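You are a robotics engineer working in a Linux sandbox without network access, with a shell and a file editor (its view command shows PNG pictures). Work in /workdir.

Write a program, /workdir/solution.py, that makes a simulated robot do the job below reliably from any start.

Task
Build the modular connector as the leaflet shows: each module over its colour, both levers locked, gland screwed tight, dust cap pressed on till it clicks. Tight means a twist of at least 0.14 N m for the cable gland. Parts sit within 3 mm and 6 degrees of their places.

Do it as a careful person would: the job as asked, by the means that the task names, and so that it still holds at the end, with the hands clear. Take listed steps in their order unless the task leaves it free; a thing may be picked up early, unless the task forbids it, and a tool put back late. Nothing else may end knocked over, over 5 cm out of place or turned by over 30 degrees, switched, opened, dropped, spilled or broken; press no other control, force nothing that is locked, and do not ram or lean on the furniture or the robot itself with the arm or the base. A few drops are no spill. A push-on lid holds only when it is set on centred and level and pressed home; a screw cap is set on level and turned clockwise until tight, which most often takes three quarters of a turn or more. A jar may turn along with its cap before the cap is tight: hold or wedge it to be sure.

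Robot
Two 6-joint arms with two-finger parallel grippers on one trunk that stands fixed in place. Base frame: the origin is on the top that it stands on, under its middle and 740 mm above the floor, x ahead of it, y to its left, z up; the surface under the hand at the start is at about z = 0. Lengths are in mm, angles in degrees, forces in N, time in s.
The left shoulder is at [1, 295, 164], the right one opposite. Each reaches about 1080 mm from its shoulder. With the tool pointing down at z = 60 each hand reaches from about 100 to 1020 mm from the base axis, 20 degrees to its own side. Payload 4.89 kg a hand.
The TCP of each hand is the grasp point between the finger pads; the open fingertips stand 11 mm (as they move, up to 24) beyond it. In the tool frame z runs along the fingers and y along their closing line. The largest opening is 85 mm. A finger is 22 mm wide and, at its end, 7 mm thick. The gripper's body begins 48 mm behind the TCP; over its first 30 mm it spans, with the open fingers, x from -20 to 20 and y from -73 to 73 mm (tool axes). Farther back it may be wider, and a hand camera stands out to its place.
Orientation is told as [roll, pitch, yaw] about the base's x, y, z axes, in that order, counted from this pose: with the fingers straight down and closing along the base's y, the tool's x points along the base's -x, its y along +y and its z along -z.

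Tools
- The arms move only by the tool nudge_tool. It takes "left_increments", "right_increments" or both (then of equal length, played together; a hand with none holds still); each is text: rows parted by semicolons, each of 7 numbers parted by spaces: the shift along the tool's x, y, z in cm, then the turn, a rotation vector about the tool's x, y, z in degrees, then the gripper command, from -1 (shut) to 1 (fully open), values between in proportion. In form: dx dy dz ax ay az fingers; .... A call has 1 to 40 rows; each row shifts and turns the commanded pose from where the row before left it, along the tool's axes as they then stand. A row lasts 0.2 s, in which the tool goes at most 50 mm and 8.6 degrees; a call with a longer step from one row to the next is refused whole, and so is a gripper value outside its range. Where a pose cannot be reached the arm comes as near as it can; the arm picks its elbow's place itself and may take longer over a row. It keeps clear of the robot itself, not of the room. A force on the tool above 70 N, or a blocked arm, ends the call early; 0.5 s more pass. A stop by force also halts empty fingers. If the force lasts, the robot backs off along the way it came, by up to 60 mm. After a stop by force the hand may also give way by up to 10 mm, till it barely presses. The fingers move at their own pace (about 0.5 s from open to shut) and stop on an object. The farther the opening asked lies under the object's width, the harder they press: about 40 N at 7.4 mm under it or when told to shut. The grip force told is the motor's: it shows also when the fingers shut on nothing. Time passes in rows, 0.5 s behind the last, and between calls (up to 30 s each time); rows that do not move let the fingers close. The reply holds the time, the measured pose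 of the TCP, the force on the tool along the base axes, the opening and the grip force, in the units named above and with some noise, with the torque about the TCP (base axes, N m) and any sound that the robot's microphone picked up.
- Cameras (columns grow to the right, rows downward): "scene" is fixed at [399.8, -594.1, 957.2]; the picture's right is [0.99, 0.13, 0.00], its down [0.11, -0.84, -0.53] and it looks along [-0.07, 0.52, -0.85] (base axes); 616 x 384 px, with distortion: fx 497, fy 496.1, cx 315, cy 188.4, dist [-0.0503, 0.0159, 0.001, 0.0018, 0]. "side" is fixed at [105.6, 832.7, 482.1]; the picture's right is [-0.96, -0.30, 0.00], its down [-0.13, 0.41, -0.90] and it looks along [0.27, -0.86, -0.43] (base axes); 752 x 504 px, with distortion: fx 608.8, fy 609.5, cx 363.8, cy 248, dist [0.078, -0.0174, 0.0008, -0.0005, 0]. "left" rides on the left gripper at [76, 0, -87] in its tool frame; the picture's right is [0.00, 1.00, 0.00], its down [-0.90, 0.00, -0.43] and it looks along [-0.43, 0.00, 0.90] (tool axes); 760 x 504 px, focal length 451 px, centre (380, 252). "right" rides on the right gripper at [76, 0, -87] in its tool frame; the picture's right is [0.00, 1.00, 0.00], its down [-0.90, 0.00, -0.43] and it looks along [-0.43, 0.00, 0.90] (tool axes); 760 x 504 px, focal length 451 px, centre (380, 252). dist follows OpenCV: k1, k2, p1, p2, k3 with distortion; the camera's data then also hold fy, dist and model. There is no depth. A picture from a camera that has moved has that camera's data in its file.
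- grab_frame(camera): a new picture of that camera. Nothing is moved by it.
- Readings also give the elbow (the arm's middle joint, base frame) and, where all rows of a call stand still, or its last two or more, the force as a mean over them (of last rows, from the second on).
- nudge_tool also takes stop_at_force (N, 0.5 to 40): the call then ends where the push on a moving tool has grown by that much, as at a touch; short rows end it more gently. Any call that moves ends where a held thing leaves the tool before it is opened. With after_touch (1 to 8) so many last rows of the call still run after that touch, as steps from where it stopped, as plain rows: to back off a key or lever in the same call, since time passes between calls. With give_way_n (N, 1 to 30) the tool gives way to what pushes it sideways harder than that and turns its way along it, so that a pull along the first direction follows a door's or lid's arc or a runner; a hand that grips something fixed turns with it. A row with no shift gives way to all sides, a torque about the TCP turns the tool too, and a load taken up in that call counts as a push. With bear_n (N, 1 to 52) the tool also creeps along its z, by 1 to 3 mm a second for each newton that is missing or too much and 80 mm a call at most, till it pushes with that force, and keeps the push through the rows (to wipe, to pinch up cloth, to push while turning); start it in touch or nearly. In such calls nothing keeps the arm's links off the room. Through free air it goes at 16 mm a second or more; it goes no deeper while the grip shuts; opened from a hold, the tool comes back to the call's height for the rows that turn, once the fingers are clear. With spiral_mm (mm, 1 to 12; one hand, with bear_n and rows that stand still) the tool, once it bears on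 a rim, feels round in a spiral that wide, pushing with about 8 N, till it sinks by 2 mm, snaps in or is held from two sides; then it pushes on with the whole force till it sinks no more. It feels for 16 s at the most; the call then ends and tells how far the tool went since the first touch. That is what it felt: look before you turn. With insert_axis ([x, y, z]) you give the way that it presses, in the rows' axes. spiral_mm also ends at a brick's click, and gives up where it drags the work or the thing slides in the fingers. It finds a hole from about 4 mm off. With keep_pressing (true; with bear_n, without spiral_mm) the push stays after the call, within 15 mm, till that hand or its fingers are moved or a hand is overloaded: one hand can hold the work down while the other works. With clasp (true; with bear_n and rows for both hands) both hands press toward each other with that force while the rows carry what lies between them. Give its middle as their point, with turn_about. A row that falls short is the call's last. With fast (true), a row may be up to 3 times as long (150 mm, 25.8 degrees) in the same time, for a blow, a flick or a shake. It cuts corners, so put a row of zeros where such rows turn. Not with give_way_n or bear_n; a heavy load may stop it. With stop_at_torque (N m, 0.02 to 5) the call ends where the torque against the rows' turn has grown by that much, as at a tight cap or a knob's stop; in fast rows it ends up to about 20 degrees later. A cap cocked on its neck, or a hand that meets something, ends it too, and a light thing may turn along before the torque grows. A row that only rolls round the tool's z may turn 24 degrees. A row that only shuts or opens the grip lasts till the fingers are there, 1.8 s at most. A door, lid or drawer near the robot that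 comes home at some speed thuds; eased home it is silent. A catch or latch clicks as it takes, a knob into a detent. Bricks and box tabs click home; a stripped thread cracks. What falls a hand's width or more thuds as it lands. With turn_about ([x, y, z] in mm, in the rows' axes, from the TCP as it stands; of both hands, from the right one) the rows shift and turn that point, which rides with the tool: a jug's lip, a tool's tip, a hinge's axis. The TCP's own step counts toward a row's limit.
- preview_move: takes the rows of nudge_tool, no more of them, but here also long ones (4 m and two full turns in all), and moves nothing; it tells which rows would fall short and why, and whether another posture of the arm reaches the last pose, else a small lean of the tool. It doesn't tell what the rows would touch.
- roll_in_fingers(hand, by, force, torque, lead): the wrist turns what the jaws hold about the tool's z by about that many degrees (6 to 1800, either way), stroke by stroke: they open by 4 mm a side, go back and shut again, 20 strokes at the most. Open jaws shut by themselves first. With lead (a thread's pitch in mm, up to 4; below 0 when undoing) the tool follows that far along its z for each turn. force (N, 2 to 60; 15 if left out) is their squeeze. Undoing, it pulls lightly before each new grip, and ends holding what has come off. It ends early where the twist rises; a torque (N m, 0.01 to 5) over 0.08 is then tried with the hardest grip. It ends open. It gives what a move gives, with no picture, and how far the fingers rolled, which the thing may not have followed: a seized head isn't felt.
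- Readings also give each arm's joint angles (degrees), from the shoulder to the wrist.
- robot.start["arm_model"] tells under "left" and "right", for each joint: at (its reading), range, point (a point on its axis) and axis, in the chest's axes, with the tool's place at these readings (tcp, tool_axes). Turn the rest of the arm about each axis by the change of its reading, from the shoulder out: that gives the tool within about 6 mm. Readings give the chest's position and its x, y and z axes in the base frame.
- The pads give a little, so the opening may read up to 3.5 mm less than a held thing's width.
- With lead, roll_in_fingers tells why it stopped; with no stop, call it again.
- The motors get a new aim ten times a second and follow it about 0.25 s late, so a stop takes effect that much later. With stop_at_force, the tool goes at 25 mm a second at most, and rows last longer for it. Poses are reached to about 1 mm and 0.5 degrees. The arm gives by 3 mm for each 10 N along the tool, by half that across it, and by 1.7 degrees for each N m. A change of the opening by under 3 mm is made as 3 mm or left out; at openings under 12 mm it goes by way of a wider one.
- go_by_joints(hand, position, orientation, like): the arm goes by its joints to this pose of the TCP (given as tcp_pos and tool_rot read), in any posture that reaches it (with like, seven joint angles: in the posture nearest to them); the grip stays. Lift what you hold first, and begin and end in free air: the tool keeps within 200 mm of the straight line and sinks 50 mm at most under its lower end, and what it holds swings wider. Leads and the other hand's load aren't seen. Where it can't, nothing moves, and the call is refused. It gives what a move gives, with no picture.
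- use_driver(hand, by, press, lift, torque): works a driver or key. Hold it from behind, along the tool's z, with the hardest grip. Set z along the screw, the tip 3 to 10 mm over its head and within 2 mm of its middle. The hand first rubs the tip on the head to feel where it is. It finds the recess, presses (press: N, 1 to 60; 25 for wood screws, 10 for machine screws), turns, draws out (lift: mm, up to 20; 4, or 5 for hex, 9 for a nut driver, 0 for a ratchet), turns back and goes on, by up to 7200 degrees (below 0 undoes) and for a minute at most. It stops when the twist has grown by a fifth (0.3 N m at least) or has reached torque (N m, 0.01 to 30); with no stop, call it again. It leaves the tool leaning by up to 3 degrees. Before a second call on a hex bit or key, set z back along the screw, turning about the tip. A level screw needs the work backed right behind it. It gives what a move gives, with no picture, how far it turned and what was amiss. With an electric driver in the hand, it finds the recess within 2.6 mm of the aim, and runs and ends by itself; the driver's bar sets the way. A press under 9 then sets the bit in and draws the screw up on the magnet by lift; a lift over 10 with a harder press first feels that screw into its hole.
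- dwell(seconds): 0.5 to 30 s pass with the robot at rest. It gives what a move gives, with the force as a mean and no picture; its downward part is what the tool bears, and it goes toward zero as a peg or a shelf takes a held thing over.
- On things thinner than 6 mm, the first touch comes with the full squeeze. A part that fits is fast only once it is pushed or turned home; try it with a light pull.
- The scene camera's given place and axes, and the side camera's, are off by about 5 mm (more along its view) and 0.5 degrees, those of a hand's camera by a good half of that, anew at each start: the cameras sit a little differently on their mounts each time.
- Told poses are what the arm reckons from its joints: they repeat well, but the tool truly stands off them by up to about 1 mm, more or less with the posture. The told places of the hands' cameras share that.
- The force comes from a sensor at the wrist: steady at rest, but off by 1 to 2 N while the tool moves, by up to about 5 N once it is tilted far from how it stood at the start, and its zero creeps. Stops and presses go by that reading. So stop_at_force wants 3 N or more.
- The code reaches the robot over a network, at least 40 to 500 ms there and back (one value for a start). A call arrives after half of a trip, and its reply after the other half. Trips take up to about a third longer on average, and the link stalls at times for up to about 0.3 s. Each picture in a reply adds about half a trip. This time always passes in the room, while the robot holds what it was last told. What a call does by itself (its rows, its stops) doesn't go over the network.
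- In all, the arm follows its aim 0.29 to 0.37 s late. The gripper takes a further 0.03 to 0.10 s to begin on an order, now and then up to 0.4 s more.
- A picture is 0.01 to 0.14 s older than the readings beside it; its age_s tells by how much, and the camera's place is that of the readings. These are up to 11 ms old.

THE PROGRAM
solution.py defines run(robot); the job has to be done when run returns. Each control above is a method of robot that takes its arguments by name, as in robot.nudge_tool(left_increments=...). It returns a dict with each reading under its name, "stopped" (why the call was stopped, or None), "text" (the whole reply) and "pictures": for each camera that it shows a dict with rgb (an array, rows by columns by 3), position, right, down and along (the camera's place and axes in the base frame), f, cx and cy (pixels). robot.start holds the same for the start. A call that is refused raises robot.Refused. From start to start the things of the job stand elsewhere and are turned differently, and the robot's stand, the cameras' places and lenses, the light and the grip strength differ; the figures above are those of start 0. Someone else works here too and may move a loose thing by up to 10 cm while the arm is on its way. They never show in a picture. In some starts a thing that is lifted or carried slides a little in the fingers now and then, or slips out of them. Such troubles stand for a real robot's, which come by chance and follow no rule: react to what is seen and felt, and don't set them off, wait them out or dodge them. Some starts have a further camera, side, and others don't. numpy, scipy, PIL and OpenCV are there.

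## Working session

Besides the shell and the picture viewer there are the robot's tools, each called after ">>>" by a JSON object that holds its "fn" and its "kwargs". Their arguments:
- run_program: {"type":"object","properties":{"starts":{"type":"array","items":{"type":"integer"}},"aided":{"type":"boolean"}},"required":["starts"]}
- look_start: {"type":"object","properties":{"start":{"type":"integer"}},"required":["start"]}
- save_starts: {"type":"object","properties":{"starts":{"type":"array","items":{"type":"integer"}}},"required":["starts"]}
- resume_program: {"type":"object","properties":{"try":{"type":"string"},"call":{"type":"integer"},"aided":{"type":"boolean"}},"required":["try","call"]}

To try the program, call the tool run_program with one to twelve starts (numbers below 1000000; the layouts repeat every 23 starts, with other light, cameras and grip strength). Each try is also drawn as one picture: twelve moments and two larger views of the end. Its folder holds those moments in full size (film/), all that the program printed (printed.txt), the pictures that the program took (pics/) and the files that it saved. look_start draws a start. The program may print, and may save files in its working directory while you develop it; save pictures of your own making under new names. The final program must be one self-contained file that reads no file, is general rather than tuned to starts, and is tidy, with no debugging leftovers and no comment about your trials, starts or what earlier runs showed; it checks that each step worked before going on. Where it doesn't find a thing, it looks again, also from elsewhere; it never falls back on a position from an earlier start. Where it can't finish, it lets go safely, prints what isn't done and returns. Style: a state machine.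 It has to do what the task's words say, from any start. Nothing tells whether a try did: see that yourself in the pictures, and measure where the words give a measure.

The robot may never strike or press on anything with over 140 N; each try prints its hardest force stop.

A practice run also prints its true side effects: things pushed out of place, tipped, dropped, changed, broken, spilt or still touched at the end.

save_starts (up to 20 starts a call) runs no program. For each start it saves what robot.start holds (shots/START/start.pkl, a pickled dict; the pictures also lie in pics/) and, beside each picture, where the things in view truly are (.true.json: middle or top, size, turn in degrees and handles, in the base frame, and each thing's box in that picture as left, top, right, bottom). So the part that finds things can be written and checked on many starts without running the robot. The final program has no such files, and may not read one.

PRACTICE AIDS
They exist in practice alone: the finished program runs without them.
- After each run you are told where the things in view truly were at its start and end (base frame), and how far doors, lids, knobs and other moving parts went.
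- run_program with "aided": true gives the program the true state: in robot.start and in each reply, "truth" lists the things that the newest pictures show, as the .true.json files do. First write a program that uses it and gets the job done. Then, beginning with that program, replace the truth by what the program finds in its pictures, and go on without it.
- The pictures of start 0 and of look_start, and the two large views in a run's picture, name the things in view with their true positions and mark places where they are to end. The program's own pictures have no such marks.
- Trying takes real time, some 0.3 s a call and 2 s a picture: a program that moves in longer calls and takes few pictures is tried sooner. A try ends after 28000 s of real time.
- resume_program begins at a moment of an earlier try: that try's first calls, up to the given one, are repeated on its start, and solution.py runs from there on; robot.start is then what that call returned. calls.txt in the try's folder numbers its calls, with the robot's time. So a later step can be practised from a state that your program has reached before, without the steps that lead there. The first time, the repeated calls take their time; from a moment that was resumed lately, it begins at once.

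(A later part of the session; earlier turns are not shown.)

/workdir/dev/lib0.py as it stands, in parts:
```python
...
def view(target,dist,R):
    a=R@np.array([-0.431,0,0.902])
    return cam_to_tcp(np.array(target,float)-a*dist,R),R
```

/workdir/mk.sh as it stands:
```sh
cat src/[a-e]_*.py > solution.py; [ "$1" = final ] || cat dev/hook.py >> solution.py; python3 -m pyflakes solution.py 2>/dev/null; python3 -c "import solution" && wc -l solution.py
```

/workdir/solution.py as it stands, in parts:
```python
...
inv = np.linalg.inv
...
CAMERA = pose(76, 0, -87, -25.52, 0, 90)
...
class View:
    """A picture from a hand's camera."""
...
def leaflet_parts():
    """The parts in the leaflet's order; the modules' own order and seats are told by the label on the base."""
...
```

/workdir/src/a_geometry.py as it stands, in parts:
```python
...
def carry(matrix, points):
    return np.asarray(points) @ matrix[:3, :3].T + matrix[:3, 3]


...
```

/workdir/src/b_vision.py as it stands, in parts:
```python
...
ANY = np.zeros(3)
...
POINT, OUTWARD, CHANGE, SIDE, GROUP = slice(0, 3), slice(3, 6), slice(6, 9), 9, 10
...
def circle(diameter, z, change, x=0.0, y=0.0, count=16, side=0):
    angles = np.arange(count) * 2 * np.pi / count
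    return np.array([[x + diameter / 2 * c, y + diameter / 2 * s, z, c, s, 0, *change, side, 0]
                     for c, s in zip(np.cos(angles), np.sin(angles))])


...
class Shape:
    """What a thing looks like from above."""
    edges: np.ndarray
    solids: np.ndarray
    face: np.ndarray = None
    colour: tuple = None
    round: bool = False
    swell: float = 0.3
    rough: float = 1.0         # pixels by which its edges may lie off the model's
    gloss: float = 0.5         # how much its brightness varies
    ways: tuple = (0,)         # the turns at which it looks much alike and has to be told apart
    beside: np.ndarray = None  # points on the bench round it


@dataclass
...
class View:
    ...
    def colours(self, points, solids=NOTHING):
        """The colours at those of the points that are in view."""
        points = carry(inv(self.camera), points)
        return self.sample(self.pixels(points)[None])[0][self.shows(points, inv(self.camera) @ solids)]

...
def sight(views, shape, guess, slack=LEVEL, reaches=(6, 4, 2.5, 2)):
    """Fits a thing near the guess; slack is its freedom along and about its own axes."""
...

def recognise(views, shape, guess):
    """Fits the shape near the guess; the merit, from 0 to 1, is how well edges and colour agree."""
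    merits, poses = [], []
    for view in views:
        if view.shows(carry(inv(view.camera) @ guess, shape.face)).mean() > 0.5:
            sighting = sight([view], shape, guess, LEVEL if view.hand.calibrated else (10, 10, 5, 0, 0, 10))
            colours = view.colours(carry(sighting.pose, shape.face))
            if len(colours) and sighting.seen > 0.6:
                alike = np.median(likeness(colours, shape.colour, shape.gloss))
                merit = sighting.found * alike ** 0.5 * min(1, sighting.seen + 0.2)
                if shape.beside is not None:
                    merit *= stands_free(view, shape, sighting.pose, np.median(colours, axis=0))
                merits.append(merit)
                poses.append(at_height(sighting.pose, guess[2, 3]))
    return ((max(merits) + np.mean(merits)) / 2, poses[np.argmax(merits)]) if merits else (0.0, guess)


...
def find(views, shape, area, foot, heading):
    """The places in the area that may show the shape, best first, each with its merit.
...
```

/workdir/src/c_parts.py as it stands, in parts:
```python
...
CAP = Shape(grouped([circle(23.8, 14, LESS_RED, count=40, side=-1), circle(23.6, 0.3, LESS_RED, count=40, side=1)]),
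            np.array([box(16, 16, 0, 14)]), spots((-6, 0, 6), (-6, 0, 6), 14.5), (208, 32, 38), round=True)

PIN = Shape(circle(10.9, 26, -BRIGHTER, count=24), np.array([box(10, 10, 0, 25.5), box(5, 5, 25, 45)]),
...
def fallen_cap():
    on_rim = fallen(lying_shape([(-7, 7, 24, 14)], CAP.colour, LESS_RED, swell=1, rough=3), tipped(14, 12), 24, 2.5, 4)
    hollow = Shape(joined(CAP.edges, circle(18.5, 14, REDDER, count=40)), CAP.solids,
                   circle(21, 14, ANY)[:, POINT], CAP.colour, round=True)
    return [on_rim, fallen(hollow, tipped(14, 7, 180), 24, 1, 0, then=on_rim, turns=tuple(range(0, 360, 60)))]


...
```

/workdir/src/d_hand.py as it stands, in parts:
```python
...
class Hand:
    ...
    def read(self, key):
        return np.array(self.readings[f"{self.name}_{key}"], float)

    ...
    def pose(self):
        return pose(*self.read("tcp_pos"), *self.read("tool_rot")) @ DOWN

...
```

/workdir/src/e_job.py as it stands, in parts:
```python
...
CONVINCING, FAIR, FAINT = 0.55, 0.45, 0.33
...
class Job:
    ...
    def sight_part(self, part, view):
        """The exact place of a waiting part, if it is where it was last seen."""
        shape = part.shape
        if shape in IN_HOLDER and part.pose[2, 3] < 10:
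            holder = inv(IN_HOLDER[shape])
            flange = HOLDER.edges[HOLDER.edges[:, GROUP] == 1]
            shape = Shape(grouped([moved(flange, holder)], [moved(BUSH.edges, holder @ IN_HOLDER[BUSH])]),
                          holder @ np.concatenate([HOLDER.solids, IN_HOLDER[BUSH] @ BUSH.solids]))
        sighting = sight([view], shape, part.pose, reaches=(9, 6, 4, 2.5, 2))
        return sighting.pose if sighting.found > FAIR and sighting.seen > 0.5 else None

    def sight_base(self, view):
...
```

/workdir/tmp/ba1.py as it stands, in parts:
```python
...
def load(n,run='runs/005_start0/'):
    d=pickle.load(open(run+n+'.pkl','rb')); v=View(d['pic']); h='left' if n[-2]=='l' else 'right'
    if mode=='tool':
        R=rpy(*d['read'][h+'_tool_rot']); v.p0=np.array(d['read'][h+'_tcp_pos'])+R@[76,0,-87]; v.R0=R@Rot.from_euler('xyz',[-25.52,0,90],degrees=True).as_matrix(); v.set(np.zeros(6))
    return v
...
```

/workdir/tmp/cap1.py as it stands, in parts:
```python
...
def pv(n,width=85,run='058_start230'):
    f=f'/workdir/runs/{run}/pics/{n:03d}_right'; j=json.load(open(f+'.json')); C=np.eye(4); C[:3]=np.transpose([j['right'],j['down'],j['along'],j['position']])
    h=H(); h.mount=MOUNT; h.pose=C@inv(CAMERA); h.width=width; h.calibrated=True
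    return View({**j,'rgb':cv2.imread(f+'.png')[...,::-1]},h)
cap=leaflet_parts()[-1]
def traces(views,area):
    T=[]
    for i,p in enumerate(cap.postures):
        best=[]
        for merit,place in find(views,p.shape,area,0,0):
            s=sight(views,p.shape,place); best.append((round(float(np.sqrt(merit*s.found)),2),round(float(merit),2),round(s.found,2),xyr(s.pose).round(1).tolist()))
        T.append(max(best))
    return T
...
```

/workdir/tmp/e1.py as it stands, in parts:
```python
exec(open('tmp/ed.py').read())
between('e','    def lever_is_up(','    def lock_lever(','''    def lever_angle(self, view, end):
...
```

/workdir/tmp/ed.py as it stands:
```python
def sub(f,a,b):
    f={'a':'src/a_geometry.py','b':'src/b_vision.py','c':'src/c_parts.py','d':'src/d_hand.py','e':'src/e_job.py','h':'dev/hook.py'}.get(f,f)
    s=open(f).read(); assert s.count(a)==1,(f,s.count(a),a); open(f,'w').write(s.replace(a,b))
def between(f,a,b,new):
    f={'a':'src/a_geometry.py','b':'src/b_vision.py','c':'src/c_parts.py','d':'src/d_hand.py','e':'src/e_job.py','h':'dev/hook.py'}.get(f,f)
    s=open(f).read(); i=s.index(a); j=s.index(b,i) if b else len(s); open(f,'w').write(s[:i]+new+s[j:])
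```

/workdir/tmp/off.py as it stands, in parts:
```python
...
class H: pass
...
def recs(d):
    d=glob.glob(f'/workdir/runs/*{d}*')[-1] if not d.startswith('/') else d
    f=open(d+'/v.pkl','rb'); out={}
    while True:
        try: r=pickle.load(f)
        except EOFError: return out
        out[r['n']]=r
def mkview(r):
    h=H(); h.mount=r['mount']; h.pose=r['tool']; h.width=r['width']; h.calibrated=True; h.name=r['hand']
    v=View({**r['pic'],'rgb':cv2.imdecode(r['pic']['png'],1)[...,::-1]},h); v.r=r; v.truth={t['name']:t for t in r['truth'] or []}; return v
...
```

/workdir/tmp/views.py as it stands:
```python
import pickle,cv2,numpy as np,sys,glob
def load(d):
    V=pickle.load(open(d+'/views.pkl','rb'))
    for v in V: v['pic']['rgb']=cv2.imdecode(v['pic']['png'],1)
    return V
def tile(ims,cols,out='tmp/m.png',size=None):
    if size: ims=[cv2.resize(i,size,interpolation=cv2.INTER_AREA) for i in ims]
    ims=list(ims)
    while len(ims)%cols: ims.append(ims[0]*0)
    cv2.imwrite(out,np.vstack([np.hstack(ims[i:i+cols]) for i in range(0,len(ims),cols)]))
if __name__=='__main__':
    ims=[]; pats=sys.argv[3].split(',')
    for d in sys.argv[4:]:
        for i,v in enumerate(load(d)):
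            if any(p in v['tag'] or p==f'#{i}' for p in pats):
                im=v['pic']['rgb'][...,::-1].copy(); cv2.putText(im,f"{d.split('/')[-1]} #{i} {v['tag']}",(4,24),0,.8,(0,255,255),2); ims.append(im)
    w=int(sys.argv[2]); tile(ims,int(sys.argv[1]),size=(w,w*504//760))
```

View /workdir/tmp/m.png

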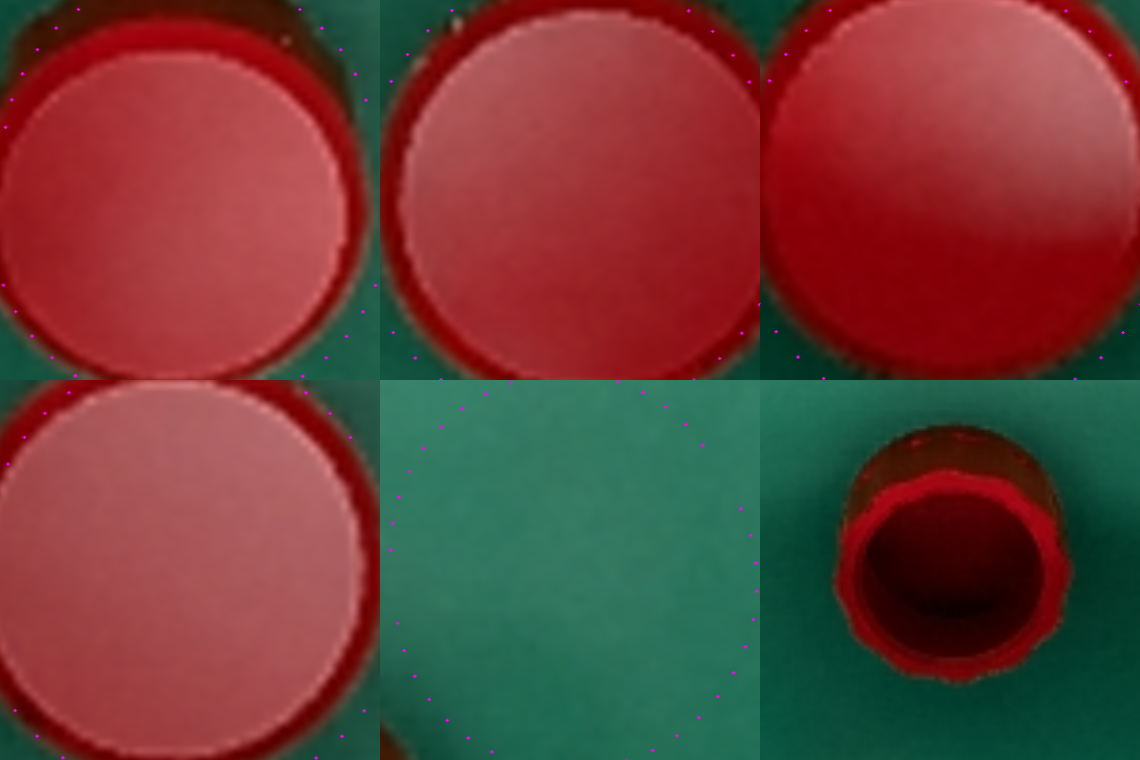

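```bash
cd /workdir && cat > tmp/cap2.py <<'EOF'
exec(open('/workdir/tmp/off.py').read())
import os
out=[]
for d in sorted(glob.glob('/workdir/runs/0[345]*')):
    if not os.path.exists(d+'/v.pkl') or 'dust cap' not in open(d+'/log.txt').read(): continue
    for n,r in recs(d).items():
        t=[t for t in r['truth'] or [] if t['name']=='dust cap']
        if r['part']=='dust cap' and r['tag'].split(':')[0] in('grasp','search','fetch') and r['width']>35:
            if t and abs(t[0]['centre'][2]-7)<1.5: P=pose(*t[0]['centre'][:2]); lab='hollow' if t[0]['tilt']>150 else 'up'
            elif not r['truth'] and r['tag'].startswith('grasp') and r['ppose'] is not None: P=r['ppose']; lab='up?'
            else: continue
            v=mkview(r); s=sight([v],CAP,P,reaches=(9,6,4,2.5,2))
            if s.seen<.9: continue
            out.append((lab,d[-12:],n,r,s.pose,s.found))
pickle.dump(out,open('/workdir/tmp/cap.pkl','wb'))
import collections; print(collections.Counter(o[0] for o in out))
EOF
python3 tmp/cap2.py; cat > tmp/cap3.py <<'EOF'
exec(open('/workdir/tmp/cap1.py').read().split("if __name__")[0])
D=[(o[0],o[1],o[2],mkview(o[3]),o[4],o[5]) for o in pickle.load(open('/workdir/tmp/cap.pkl','rb'))]
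for n in(674,678,682,686): v=pv(n,45 if n==674 else 85); s=sight([v],CAP,pose(335,26)); D.append(('up','058',n,v,s.pose,s.found))
for n in(733,735): v=pv(n,45); s=sight([v],CAP,pose(319.5,40.7)); D.append(('hollow','058',n,v,s.pose,s.found))
def feat(v,P,di,do):
    a,b=(v.colours(carry(P,circle(d,14,ANY,count=24)[:,POINT])) for d in(di,do))
    return np.median(a[:,0])/np.median(b[:,0]) if len(a) and len(b) else np.nan
for di,do in((15,21),(12,21),(15,20.5),(16,21.5)):
    print(di,do)
    for lab in('up','up?','hollow'):
        f=np.array([feat(v,P,di,do) for l,_,_,v,P,_ in D if l==lab]); print('  ',lab,len(f),np.nanpercentile(f,[0,2,10,50,90,98,100]))
print('low found',[(l,d,n,round(f,2)) for l,d,n,v,P,f in D if f<.6])
EOF
python3 tmp/cap3.py
```

```text
Counter({'up': 215, 'up?': 48, 'hollow': 46})
15 21
   up 219 [0.98 0.99 1.03 1.09 1.15 1.21 1.24]
   up? 48 [0.35 0.48 0.99 1.05 1.09 1.11 1.18]
   hollow 48 [0.36 0.45 0.48 0.55 0.65 0.77 0.78]
12 21
   up 219 [0.96 0.99 1.02 1.09 1.16 1.23 1.25]
   up? 48 [0.31 0.5  0.97 1.05 1.1  1.12 1.15]
   hollow 48 [0.31 0.45 0.48 0.58 0.68 0.76 0.78]
15 20.5
   up 219 [0.93 0.96 0.98 1.02 1.08 1.13 1.14]
   up? 48 [0.37 0.53 0.97 1.02 1.04 1.05 1.1 ]
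   hollow 48 [0.38 0.47 0.49 0.59 0.72 0.81 0.83]
16 21.5
   up 219 [0.97 1.02 1.06 1.18 1.31 1.39 1.43]
   up? 48 [0.38 0.48 1.   1.09 1.18 1.27 1.28]
   hollow 48 [0.39 0.43 0.49 0.56 0.65 0.76 0.77]
low found [('up', '/037_start70', 86, np.float64(0.34)), ('up', '/037_start70', 87, np.float64(0.36)), ('hollow', '/046_start88', 302, np.float64(0.54)), ('up', '/046_start89', 820, np.float64(0.43)), ('up', '/046_start89', 824, np.float64(0.38)), ('up', '/046_start89', 828, np.float64(0.55)), ('up', '/046_start89', 832, np.float64(0.56)), ('up', '/046_start89', 836, np.float64(0.53)), ('up', '/046_start91', 192, np.float64(0.57)), ('up', '/046_start91', 210, np.float64(0.32)), ('up?', '049_start206', 99, np.float64(0.3)), ('up', '054_start108', 125, np.float64(0.36)), ('up', '054_start108', 126, np.float64(0.29)), ('up', '054_start108', 127, np.float64(0.21)), ('up', '054_start108', 130, np.float64(0.35)), ('up', '054_start108', 131, np.float64(0.33)), ('up', '054_start108', 134, np.float64(0.49)), ('up', '054_start108', 141, np.float64(0.31)), ('up', '054_start108', 142, np.float64(0.38)), ('up', '054_start108', 143, np.float64(0.58)), ('up', '054_start108', 144, np.float64(0.55)), ('up', '054_start108', 145, np.float64(0.36)), ('up', '054_start108', 168, np.float64(0.51)), ('up', '054_start108', 169, np.float64(0.4)), ('up', '054_start108', 170, np.float64(0.54)), ('up', '054_start108', 171, np.float64(0.6))]
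```

```bash
cd /workdir && cat > tmp/e2.py <<'EOF'
exec(open('tmp/ed.py').read())
sub('b','''    beside: np.ndarray = None  # points on the bench round it
''','''    beside: np.ndarray = None  # points on the bench round it
    hollow: bool = None        # of a cap: whether it shows its open side
''')
sub('b','''def recognise(views''','''def side_agrees(view, shape, place):
    """A cap's hollow is darker than its rim, and its top is not."""
    if shape.hollow is None:
        return True
    inner, rim = (view.colours(carry(place, circle(size, 14, ANY, count=24)[:, POINT]))[:, 0] for size in (16, 21.5))
    return len(inner) > 0 and len(rim) > 0 and (np.median(inner) < 0.87 * np.median(rim)) == shape.hollow


def recognise(views''')
sub('b','''                merits.append(merit)
''','''                merits.append(merit if side_agrees(view, shape, sighting.pose) else merit / 4)
''')
sub('c','''(208, 32, 38), round=True)''','''(208, 32, 38),
            round=True, hollow=False)''')
sub('c','''CAP.colour, round=True)''','''CAP.colour, round=True, hollow=True)''')
sub('e','''        return sighting.pose if sighting.found > FAIR and sighting.seen > 0.5 else None
''','''        agrees = sighting.found > FAIR and sighting.seen > 0.5 and side_agrees(view, shape, sighting.pose)
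        return sighting.pose if agrees else None
''')
EOF
python3 tmp/e2.py; sh mk.sh final; python3 tmp/cap1.py | sed 's/np.float64//g'
cat > tmp/cap4.py <<'EOF'
exec(open('/workdir/tmp/off.py').read())
# the first survey of unaided runs: is the cap still spotted?
for d in sorted(glob.glob('/workdir/runs/053*'))+sorted(glob.glob('/workdir/runs/049*')):
    R=recs(d); M=[r['mount'] for r in R.values() if r['hand']=='right'][-1]
    V=[mkview({**r,'mount':M}) for r in R.values() if r['tag'].startswith('study_base')][:6]
    m,p=find(V,CAP,(150,590,-250,300),0,0)[0]; CAP.hollow=None; m0,_=find(V,CAP,(150,590,-250,300),0,0)[0]; CAP.hollow=False
    print(d[-3:],round(m0,2),round(m,2),end=' | ')
EOF
python3 tmp/cap4.py
python3 - <<'EOF'
import cv2,numpy as np,glob
ns=(245,261,285,287,302,306,310,315,319,323,328,332,336,380,384,388,413,415,419,424)
ims=[cv2.putText(cv2.resize(cv2.imread(glob.glob(f'/workdir/runs/058_start230/pics/{n:03d}_*.png')[0]),None,fx=.5,fy=.5,interpolation=cv2.INTER_AREA),str(n),(5,20),0,.7,(0,255,255),2) for n in ns]
cv2.imwrite('/workdir/tmp/m.png',np.vstack([np.hstack(ims[i:i+4]) for i in range(0,20,4)]))
EOF
echo; awk '$2>275 && $2<480' runs/058_start230/calls.txt | awk '{printf "%s:%s:%s ", $1,$2,substr($4,1,1)}'
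```

```text
1774 solution.py
[334.84  26.83   0.01] 1.0 0.9273809523809524
(674,) [(0.92, 0.91, (0.93), [334.8, 26.8, 0.0]), (0.26, 0.21, (0.31), [338.6, 28.1, 14.7]), (0.35, 0.17, (0.71), [334.9, 26.8, 0.0])]
(678,) [(0.99, 0.99, (1.0), [334.7, 25.8, -0.0]), (0.26, 0.2, (0.34), [332.7, 28.5, -56.4]), (0.36, 0.17, (0.74), [334.7, 25.7, -0.0])]
(682,) [(0.94, 0.88, (1.0), [334.4, 26.2, 0.0]), (0.3, 0.25, (0.36), [338.5, 24.0, -26.7]), (0.26, 0.12, (0.57), [334.3, 26.2, -0.0])]
(686,) [(0.9, 0.81, (1.0), [335.0, 26.8, 0.0]), (0.18, 0.17, (0.2), [330.5, 25.7, 17.0]), (0.5, 0.25, (1.0), [335.0, 26.8, -0.0])]
(678, 682, 686) [(0.82, 0.96, (0.7), [334.7, 26.2, -0.0]), (0.27, 0.25, (0.3), [338.7, 23.6, -31.7]), (0.34, 0.21, (0.54), [334.6, 26.3, -0.0])]
(733,) [(0.41, 0.17, (1.0), [319.2, 40.7, -0.0]), (0.34, 0.3, (0.39), [321.5, 39.0, -66.7]), (0.95, 0.94, (0.97), [319.5, 40.8, -0.0])]
(735,) [(0.25, 0.06, (1.0), [319.7, 40.7, -0.0]), (0.23, 0.11, (0.46), [322.2, 42.3, -92.2]), (0.77, 0.62, (0.94), [319.9, 40.7, -0.0])]
212 0.96 0.96 | 213 0.82 0.82 | 214 0.87 0.87 | 215 0.97 0.97 | 216 0.95 0.95 | 217 0.91 0.91 | 218 0.92 0.92 | 219 0.9 0.9 | 220 0.97 0.97 | 221 0.99 0.99 | 222 0.8 0.8 | 223 0.94 0.94 | 200 0.94 0.94 | 201 0.94 0.94 | 202 0.9 0.9 | 203 0.81 0.81 | 204 0.79 0.79 | 205 0.88 0.88 | 206 0.92 0.92 | 207 0.96 0.96 | 208 0.88 0.88 | 209 0.9 0.9 | 210 0.95 0.95 | 211 0.96 0.96 | 
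210:275.5:n 211:276.8:n 212:276.9:g 213:278.7:n 214:278.7:p 215:281.1:n 216:281.1:g 217:282.7:n 218:283.8:n 219:284.9:n 220:286.1:n 221:287.2:n 222:288.3:n 223:289.5:n 224:290.6:n 225:291.8:n 226:295.6:n 227:296.9:n 228:298.5:n 229:300.1:n 230:300.1:g 231:300.4:p 232:300.4:p 233:300.5:p 234:300.6:p 235:300.7:p 236:300.8:p 237:300.8:p 238:300.9:p 239:301.1:p 240:301.1:p 241:301.2:p 242:301.3:p 243:301.5:p 244:301.6:p 245:301.6:p 246:301.7:p 247:301.9:p 248:302.0:p 249:302.1:p 250:302.1:p 251:302.4:p 252:302.4:p 253:305.8:n 254:305.8:g 255:307.2:n 256:307.3:g 257:308.5:n 258:310.7:n 259:312.1:n 260:313.8:n 261:314.0:p 262:314.0:p 263:316.2:n 264:317.5:n 265:318.8:n 266:319.8:n 267:319.8:p 268:319.9:p 269:326.2:n 270:326.3:g 271:326.4:p 272:326.5:p 273:328.3:n 274:328.3:g 275:328.5:p 276:328.5:p 277:331.0:n 278:331.0:g 279:331.1:p 280:331.2:p 281:332.9:n 282:333.0:g 283:333.1:p 284:333.2:p 285:335.5:n 286:335.6:g 287:335.7:p 288:335.8:p 289:337.5:n 290:337.6:g 291:347.1:p 292:347.2:p 293:351.1:n 294:351.2:g 295:351.3:p 296:351.4:p 297:355.1:n 298:355.2:g 299:355.4:p 300:355.4:p 301:359.2:n 302:359.2:g 303:363.7:p 304:363.8:p 305:363.9:p 306:363.9:p 307:375.7:p 308:375.8:p 309:375.9:p 310:376.0:p 311:385.1:p 312:385.2:p 313:385.2:p 314:385.3:p 315:387.0:p 316:387.1:p 317:389.8:n 318:391.2:n 319:393.3:n 320:394.9:n 321:396.6:n 322:398.5:p 323:398.5:p 324:398.6:p 325:398.7:p 326:398.8:p 327:398.8:p 328:398.9:p 329:398.9:p 330:401.8:p 331:401.9:p 332:406.2:n 333:410.6:n 334:412.0:n 335:413.3:n 336:413.4:p 337:418.7:n 338:421.7:n 339:424.6:n 340:424.7:p 341:424.7:p 342:428.3:n 343:428.5:g 344:428.6:p 345:428.7:p 346:432.4:n 347:432.4:g 348:432.6:p 349:432.7:p 350:436.4:n 351:436.5:g 352:439.1:p 353:439.2:p 354:445.5:n 355:447.1:n 356:448.2:n 357:449.3:n 358:451.5:n 359:452.9:n 360:454.8:n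 361:455.0:p 362:455.1:p 363:462.8:n 364:467.2:n 365:468.5:n 366:470.3:n 367:470.4:p 368:476.5:n 369:479.4:n 
```

View /workdir/tmp/m.png

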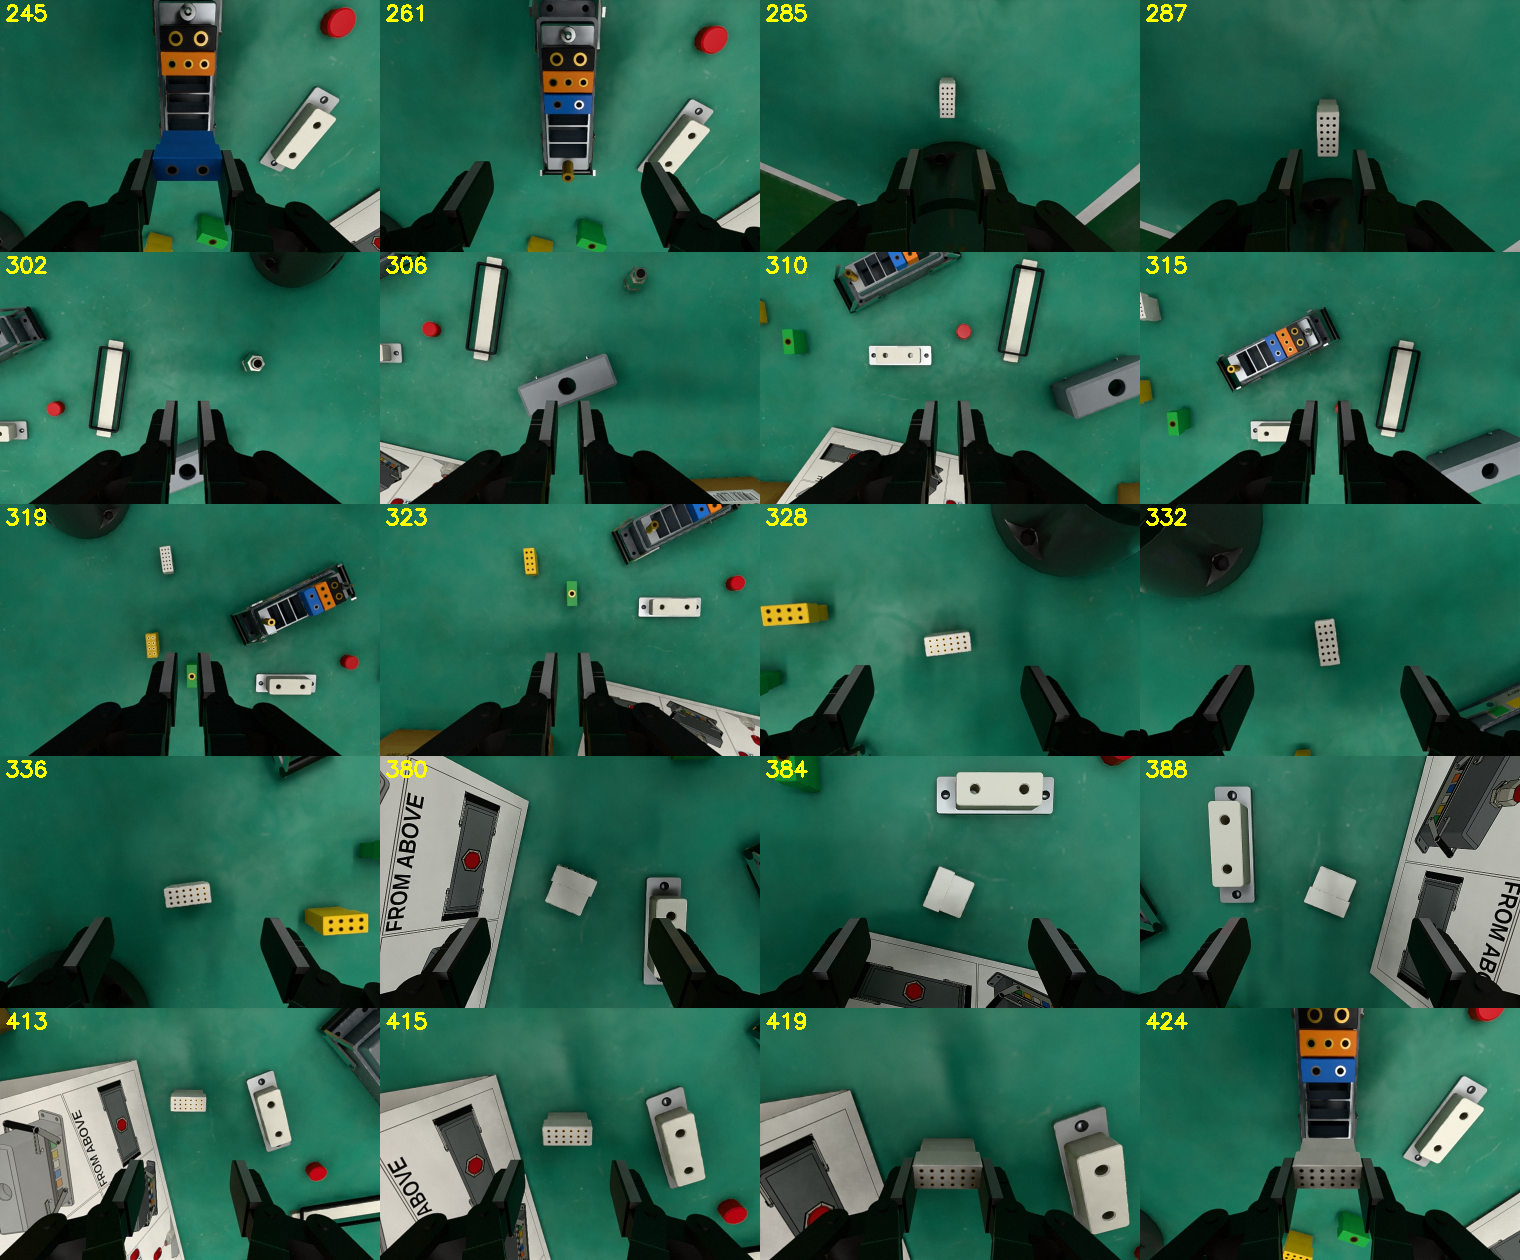

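```bash
cd /workdir && cat > tmp/wm.py <<'EOF'
exec(open('/workdir/tmp/cap1.py').read().split("if __name__")[0])
ML=[r['mount'] for r in R.values() if r['hand']=='left'][-1]
def pl(n,width=85,run='058_start230'):
    f=f'/workdir/runs/{run}/pics/{n:03d}_left'; j=json.load(open(f+'.json')); C=np.eye(4); C[:3]=np.transpose([j['right'],j['down'],j['along'],j['position']])
    h=H(); h.mount=ML; h.pose=C@inv(CAMERA); h.width=width; h.calibrated=True
    return View({**j,'rgb':cv2.imread(f+'.png')[...,::-1]},h)
cap=[p for p in leaflet_parts() if 'white' in p.name][0]
for ns in((328,),(332,),(336,),(328,332,336)): print(ns,traces([pl(n) for n in ns],(120,260,-340,-200)))
EOF
python3 tmp/wm.py | sed 's/np.float64//g'; printf 'def run(robot):\n    pass\n' > solution.py
```

```text
(328,) [(0.79, 0.79, (0.79), [171.0, -285.5, -82.1]), (0.35, 0.31, (0.39), [162.0, -275.6, -82.7]), (0.75, 0.73, (0.76), [171.7, -285.6, -82.1])]
(332,) [(0.75, 0.74, (0.76), [176.2, -284.4, -82.2]), (0.39, 0.32, (0.48), [172.3, -294.0, 97.8]), (0.95, 0.93, (0.96), [171.2, -285.0, -82.3])]
(336,) [(0.74, 0.74, (0.74), [170.9, -284.7, -82.1]), (0.41, 0.36, (0.47), [179.1, -286.9, 26.4]), (0.57, 0.54, (0.61), [171.8, -284.5, -82.1])]
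(328, 332, 336) [(0.7, 0.76, (0.65), [170.9, -285.1, -82.2]), (0.35, 0.35, (0.34), [175.6, -292.5, 11.8]), (0.53, 0.83, (0.34), [171.1, -285.0, -82.1])]
```

>>> {"fn": "resume_program", "kwargs": {"try": "058_start230", "call": 690}}

```text
start 230: the program ran to its end; ended at 976 s after 0 calls; force stops 0; side effects: mc cap is still touched; picture: runs/060_start230/film.png
truly, at the start (base frame, mm): base housing middle [238.0, -80.0, 17.0], turned -64.0 degrees; module frame middle [275.0, 238.0, 13.0], turned -96.0 degrees; guide pin middle [375.0, -60.0, 29.0], turned -90.0 degrees; guide bush middle [375.0, -100.0, 25.0], turned -90.0 degrees; power module middle [381.0, -190.0, 18.0], turned -110.0 degrees; pin module middle [240.0, -255.0, 18.0], turned -104.0 degrees; air module middle [242.0, -341.0, 18.0], turned -83.0 degrees; signal module middle [177.0, -339.0, 18.0], turned -58.0 degrees; control module middle [306.0, -308.0, 18.0], turned -86.0 degrees; earth module middle [355.0, -244.0, 18.0], turned -89.0 degrees; profile gasket middle [304.0, 118.0, 11.0], turned -10.0 degrees; connector hood middle [421.0, 249.0, 29.0], turned -68.0 degrees; cable gland middle [258.0, 354.0, 23.0], turned -65.0 degrees; dust cap middle [336.0, 26.0, 7.0], turned -87.0 degrees; leaflet middle [641.0, -18.0, 133.0], turned -103.0 degrees; parts carton middle [695.0, -420.0, 75.0], turned -92.0 degrees
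truly, at the end (base frame, mm): base housing middle [243.0, -79.0, 17.0], turned -65.0 degrees; module frame middle [243.0, -79.0, 37.0], turned -65.0 degrees; guide pin middle [218.0, -25.0, 55.0], turned -64.0 degrees; guide bush middle [269.0, -133.0, 51.0], turned -85.0 degrees; power module middle [225.0, -40.0, 47.0], turned -65.0 degrees; pin module middle [232.0, -55.0, 47.0], turned -65.0 degrees; air module middle [240.0, -71.0, 47.0], turned -65.0 degrees; signal module middle [247.0, -87.0, 47.0], turned -65.0 degrees; control module middle [255.0, -103.0, 47.0], turned -65.0 degrees; earth module middle [262.0, -119.0, 47.0], turned -65.0 degrees; profile gasket middle [244.0, -79.0, 37.0], turned -65.0 degrees; connector hood middle [244.0, -79.0, 69.0], turned -65.0 degrees; cable gland middle [244.0, -79.0, 112.0], turned -168.0 degrees; dust cap middle [320.0, 40.0, 191.0], turned 143.0 degrees; left locking lever middle [212.0, -14.0, 48.0], turned to 52.0 degrees (shut 0.0, open 52.0); gasket rest middle [303.0, 118.0, 4.0], turned -10.0 degrees
truly, parts that move: right locking lever turns from 0 (shut) to 52 (open) degrees: -0 at the start, -0 to 52 on the way, 52 at the end; left locking lever turns from 0 (shut) to 52 (open) degrees: -0 at the start, -0 to 52 on the way, 52 at the end
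```

```bash
cd /workdir && cp -r src bak/src_061 && sh mk.sh final && awk 'length>120' solution.py | wc -l; cp solution.py bak/solution_061.py
```

```text
1774 solution.py
0
```

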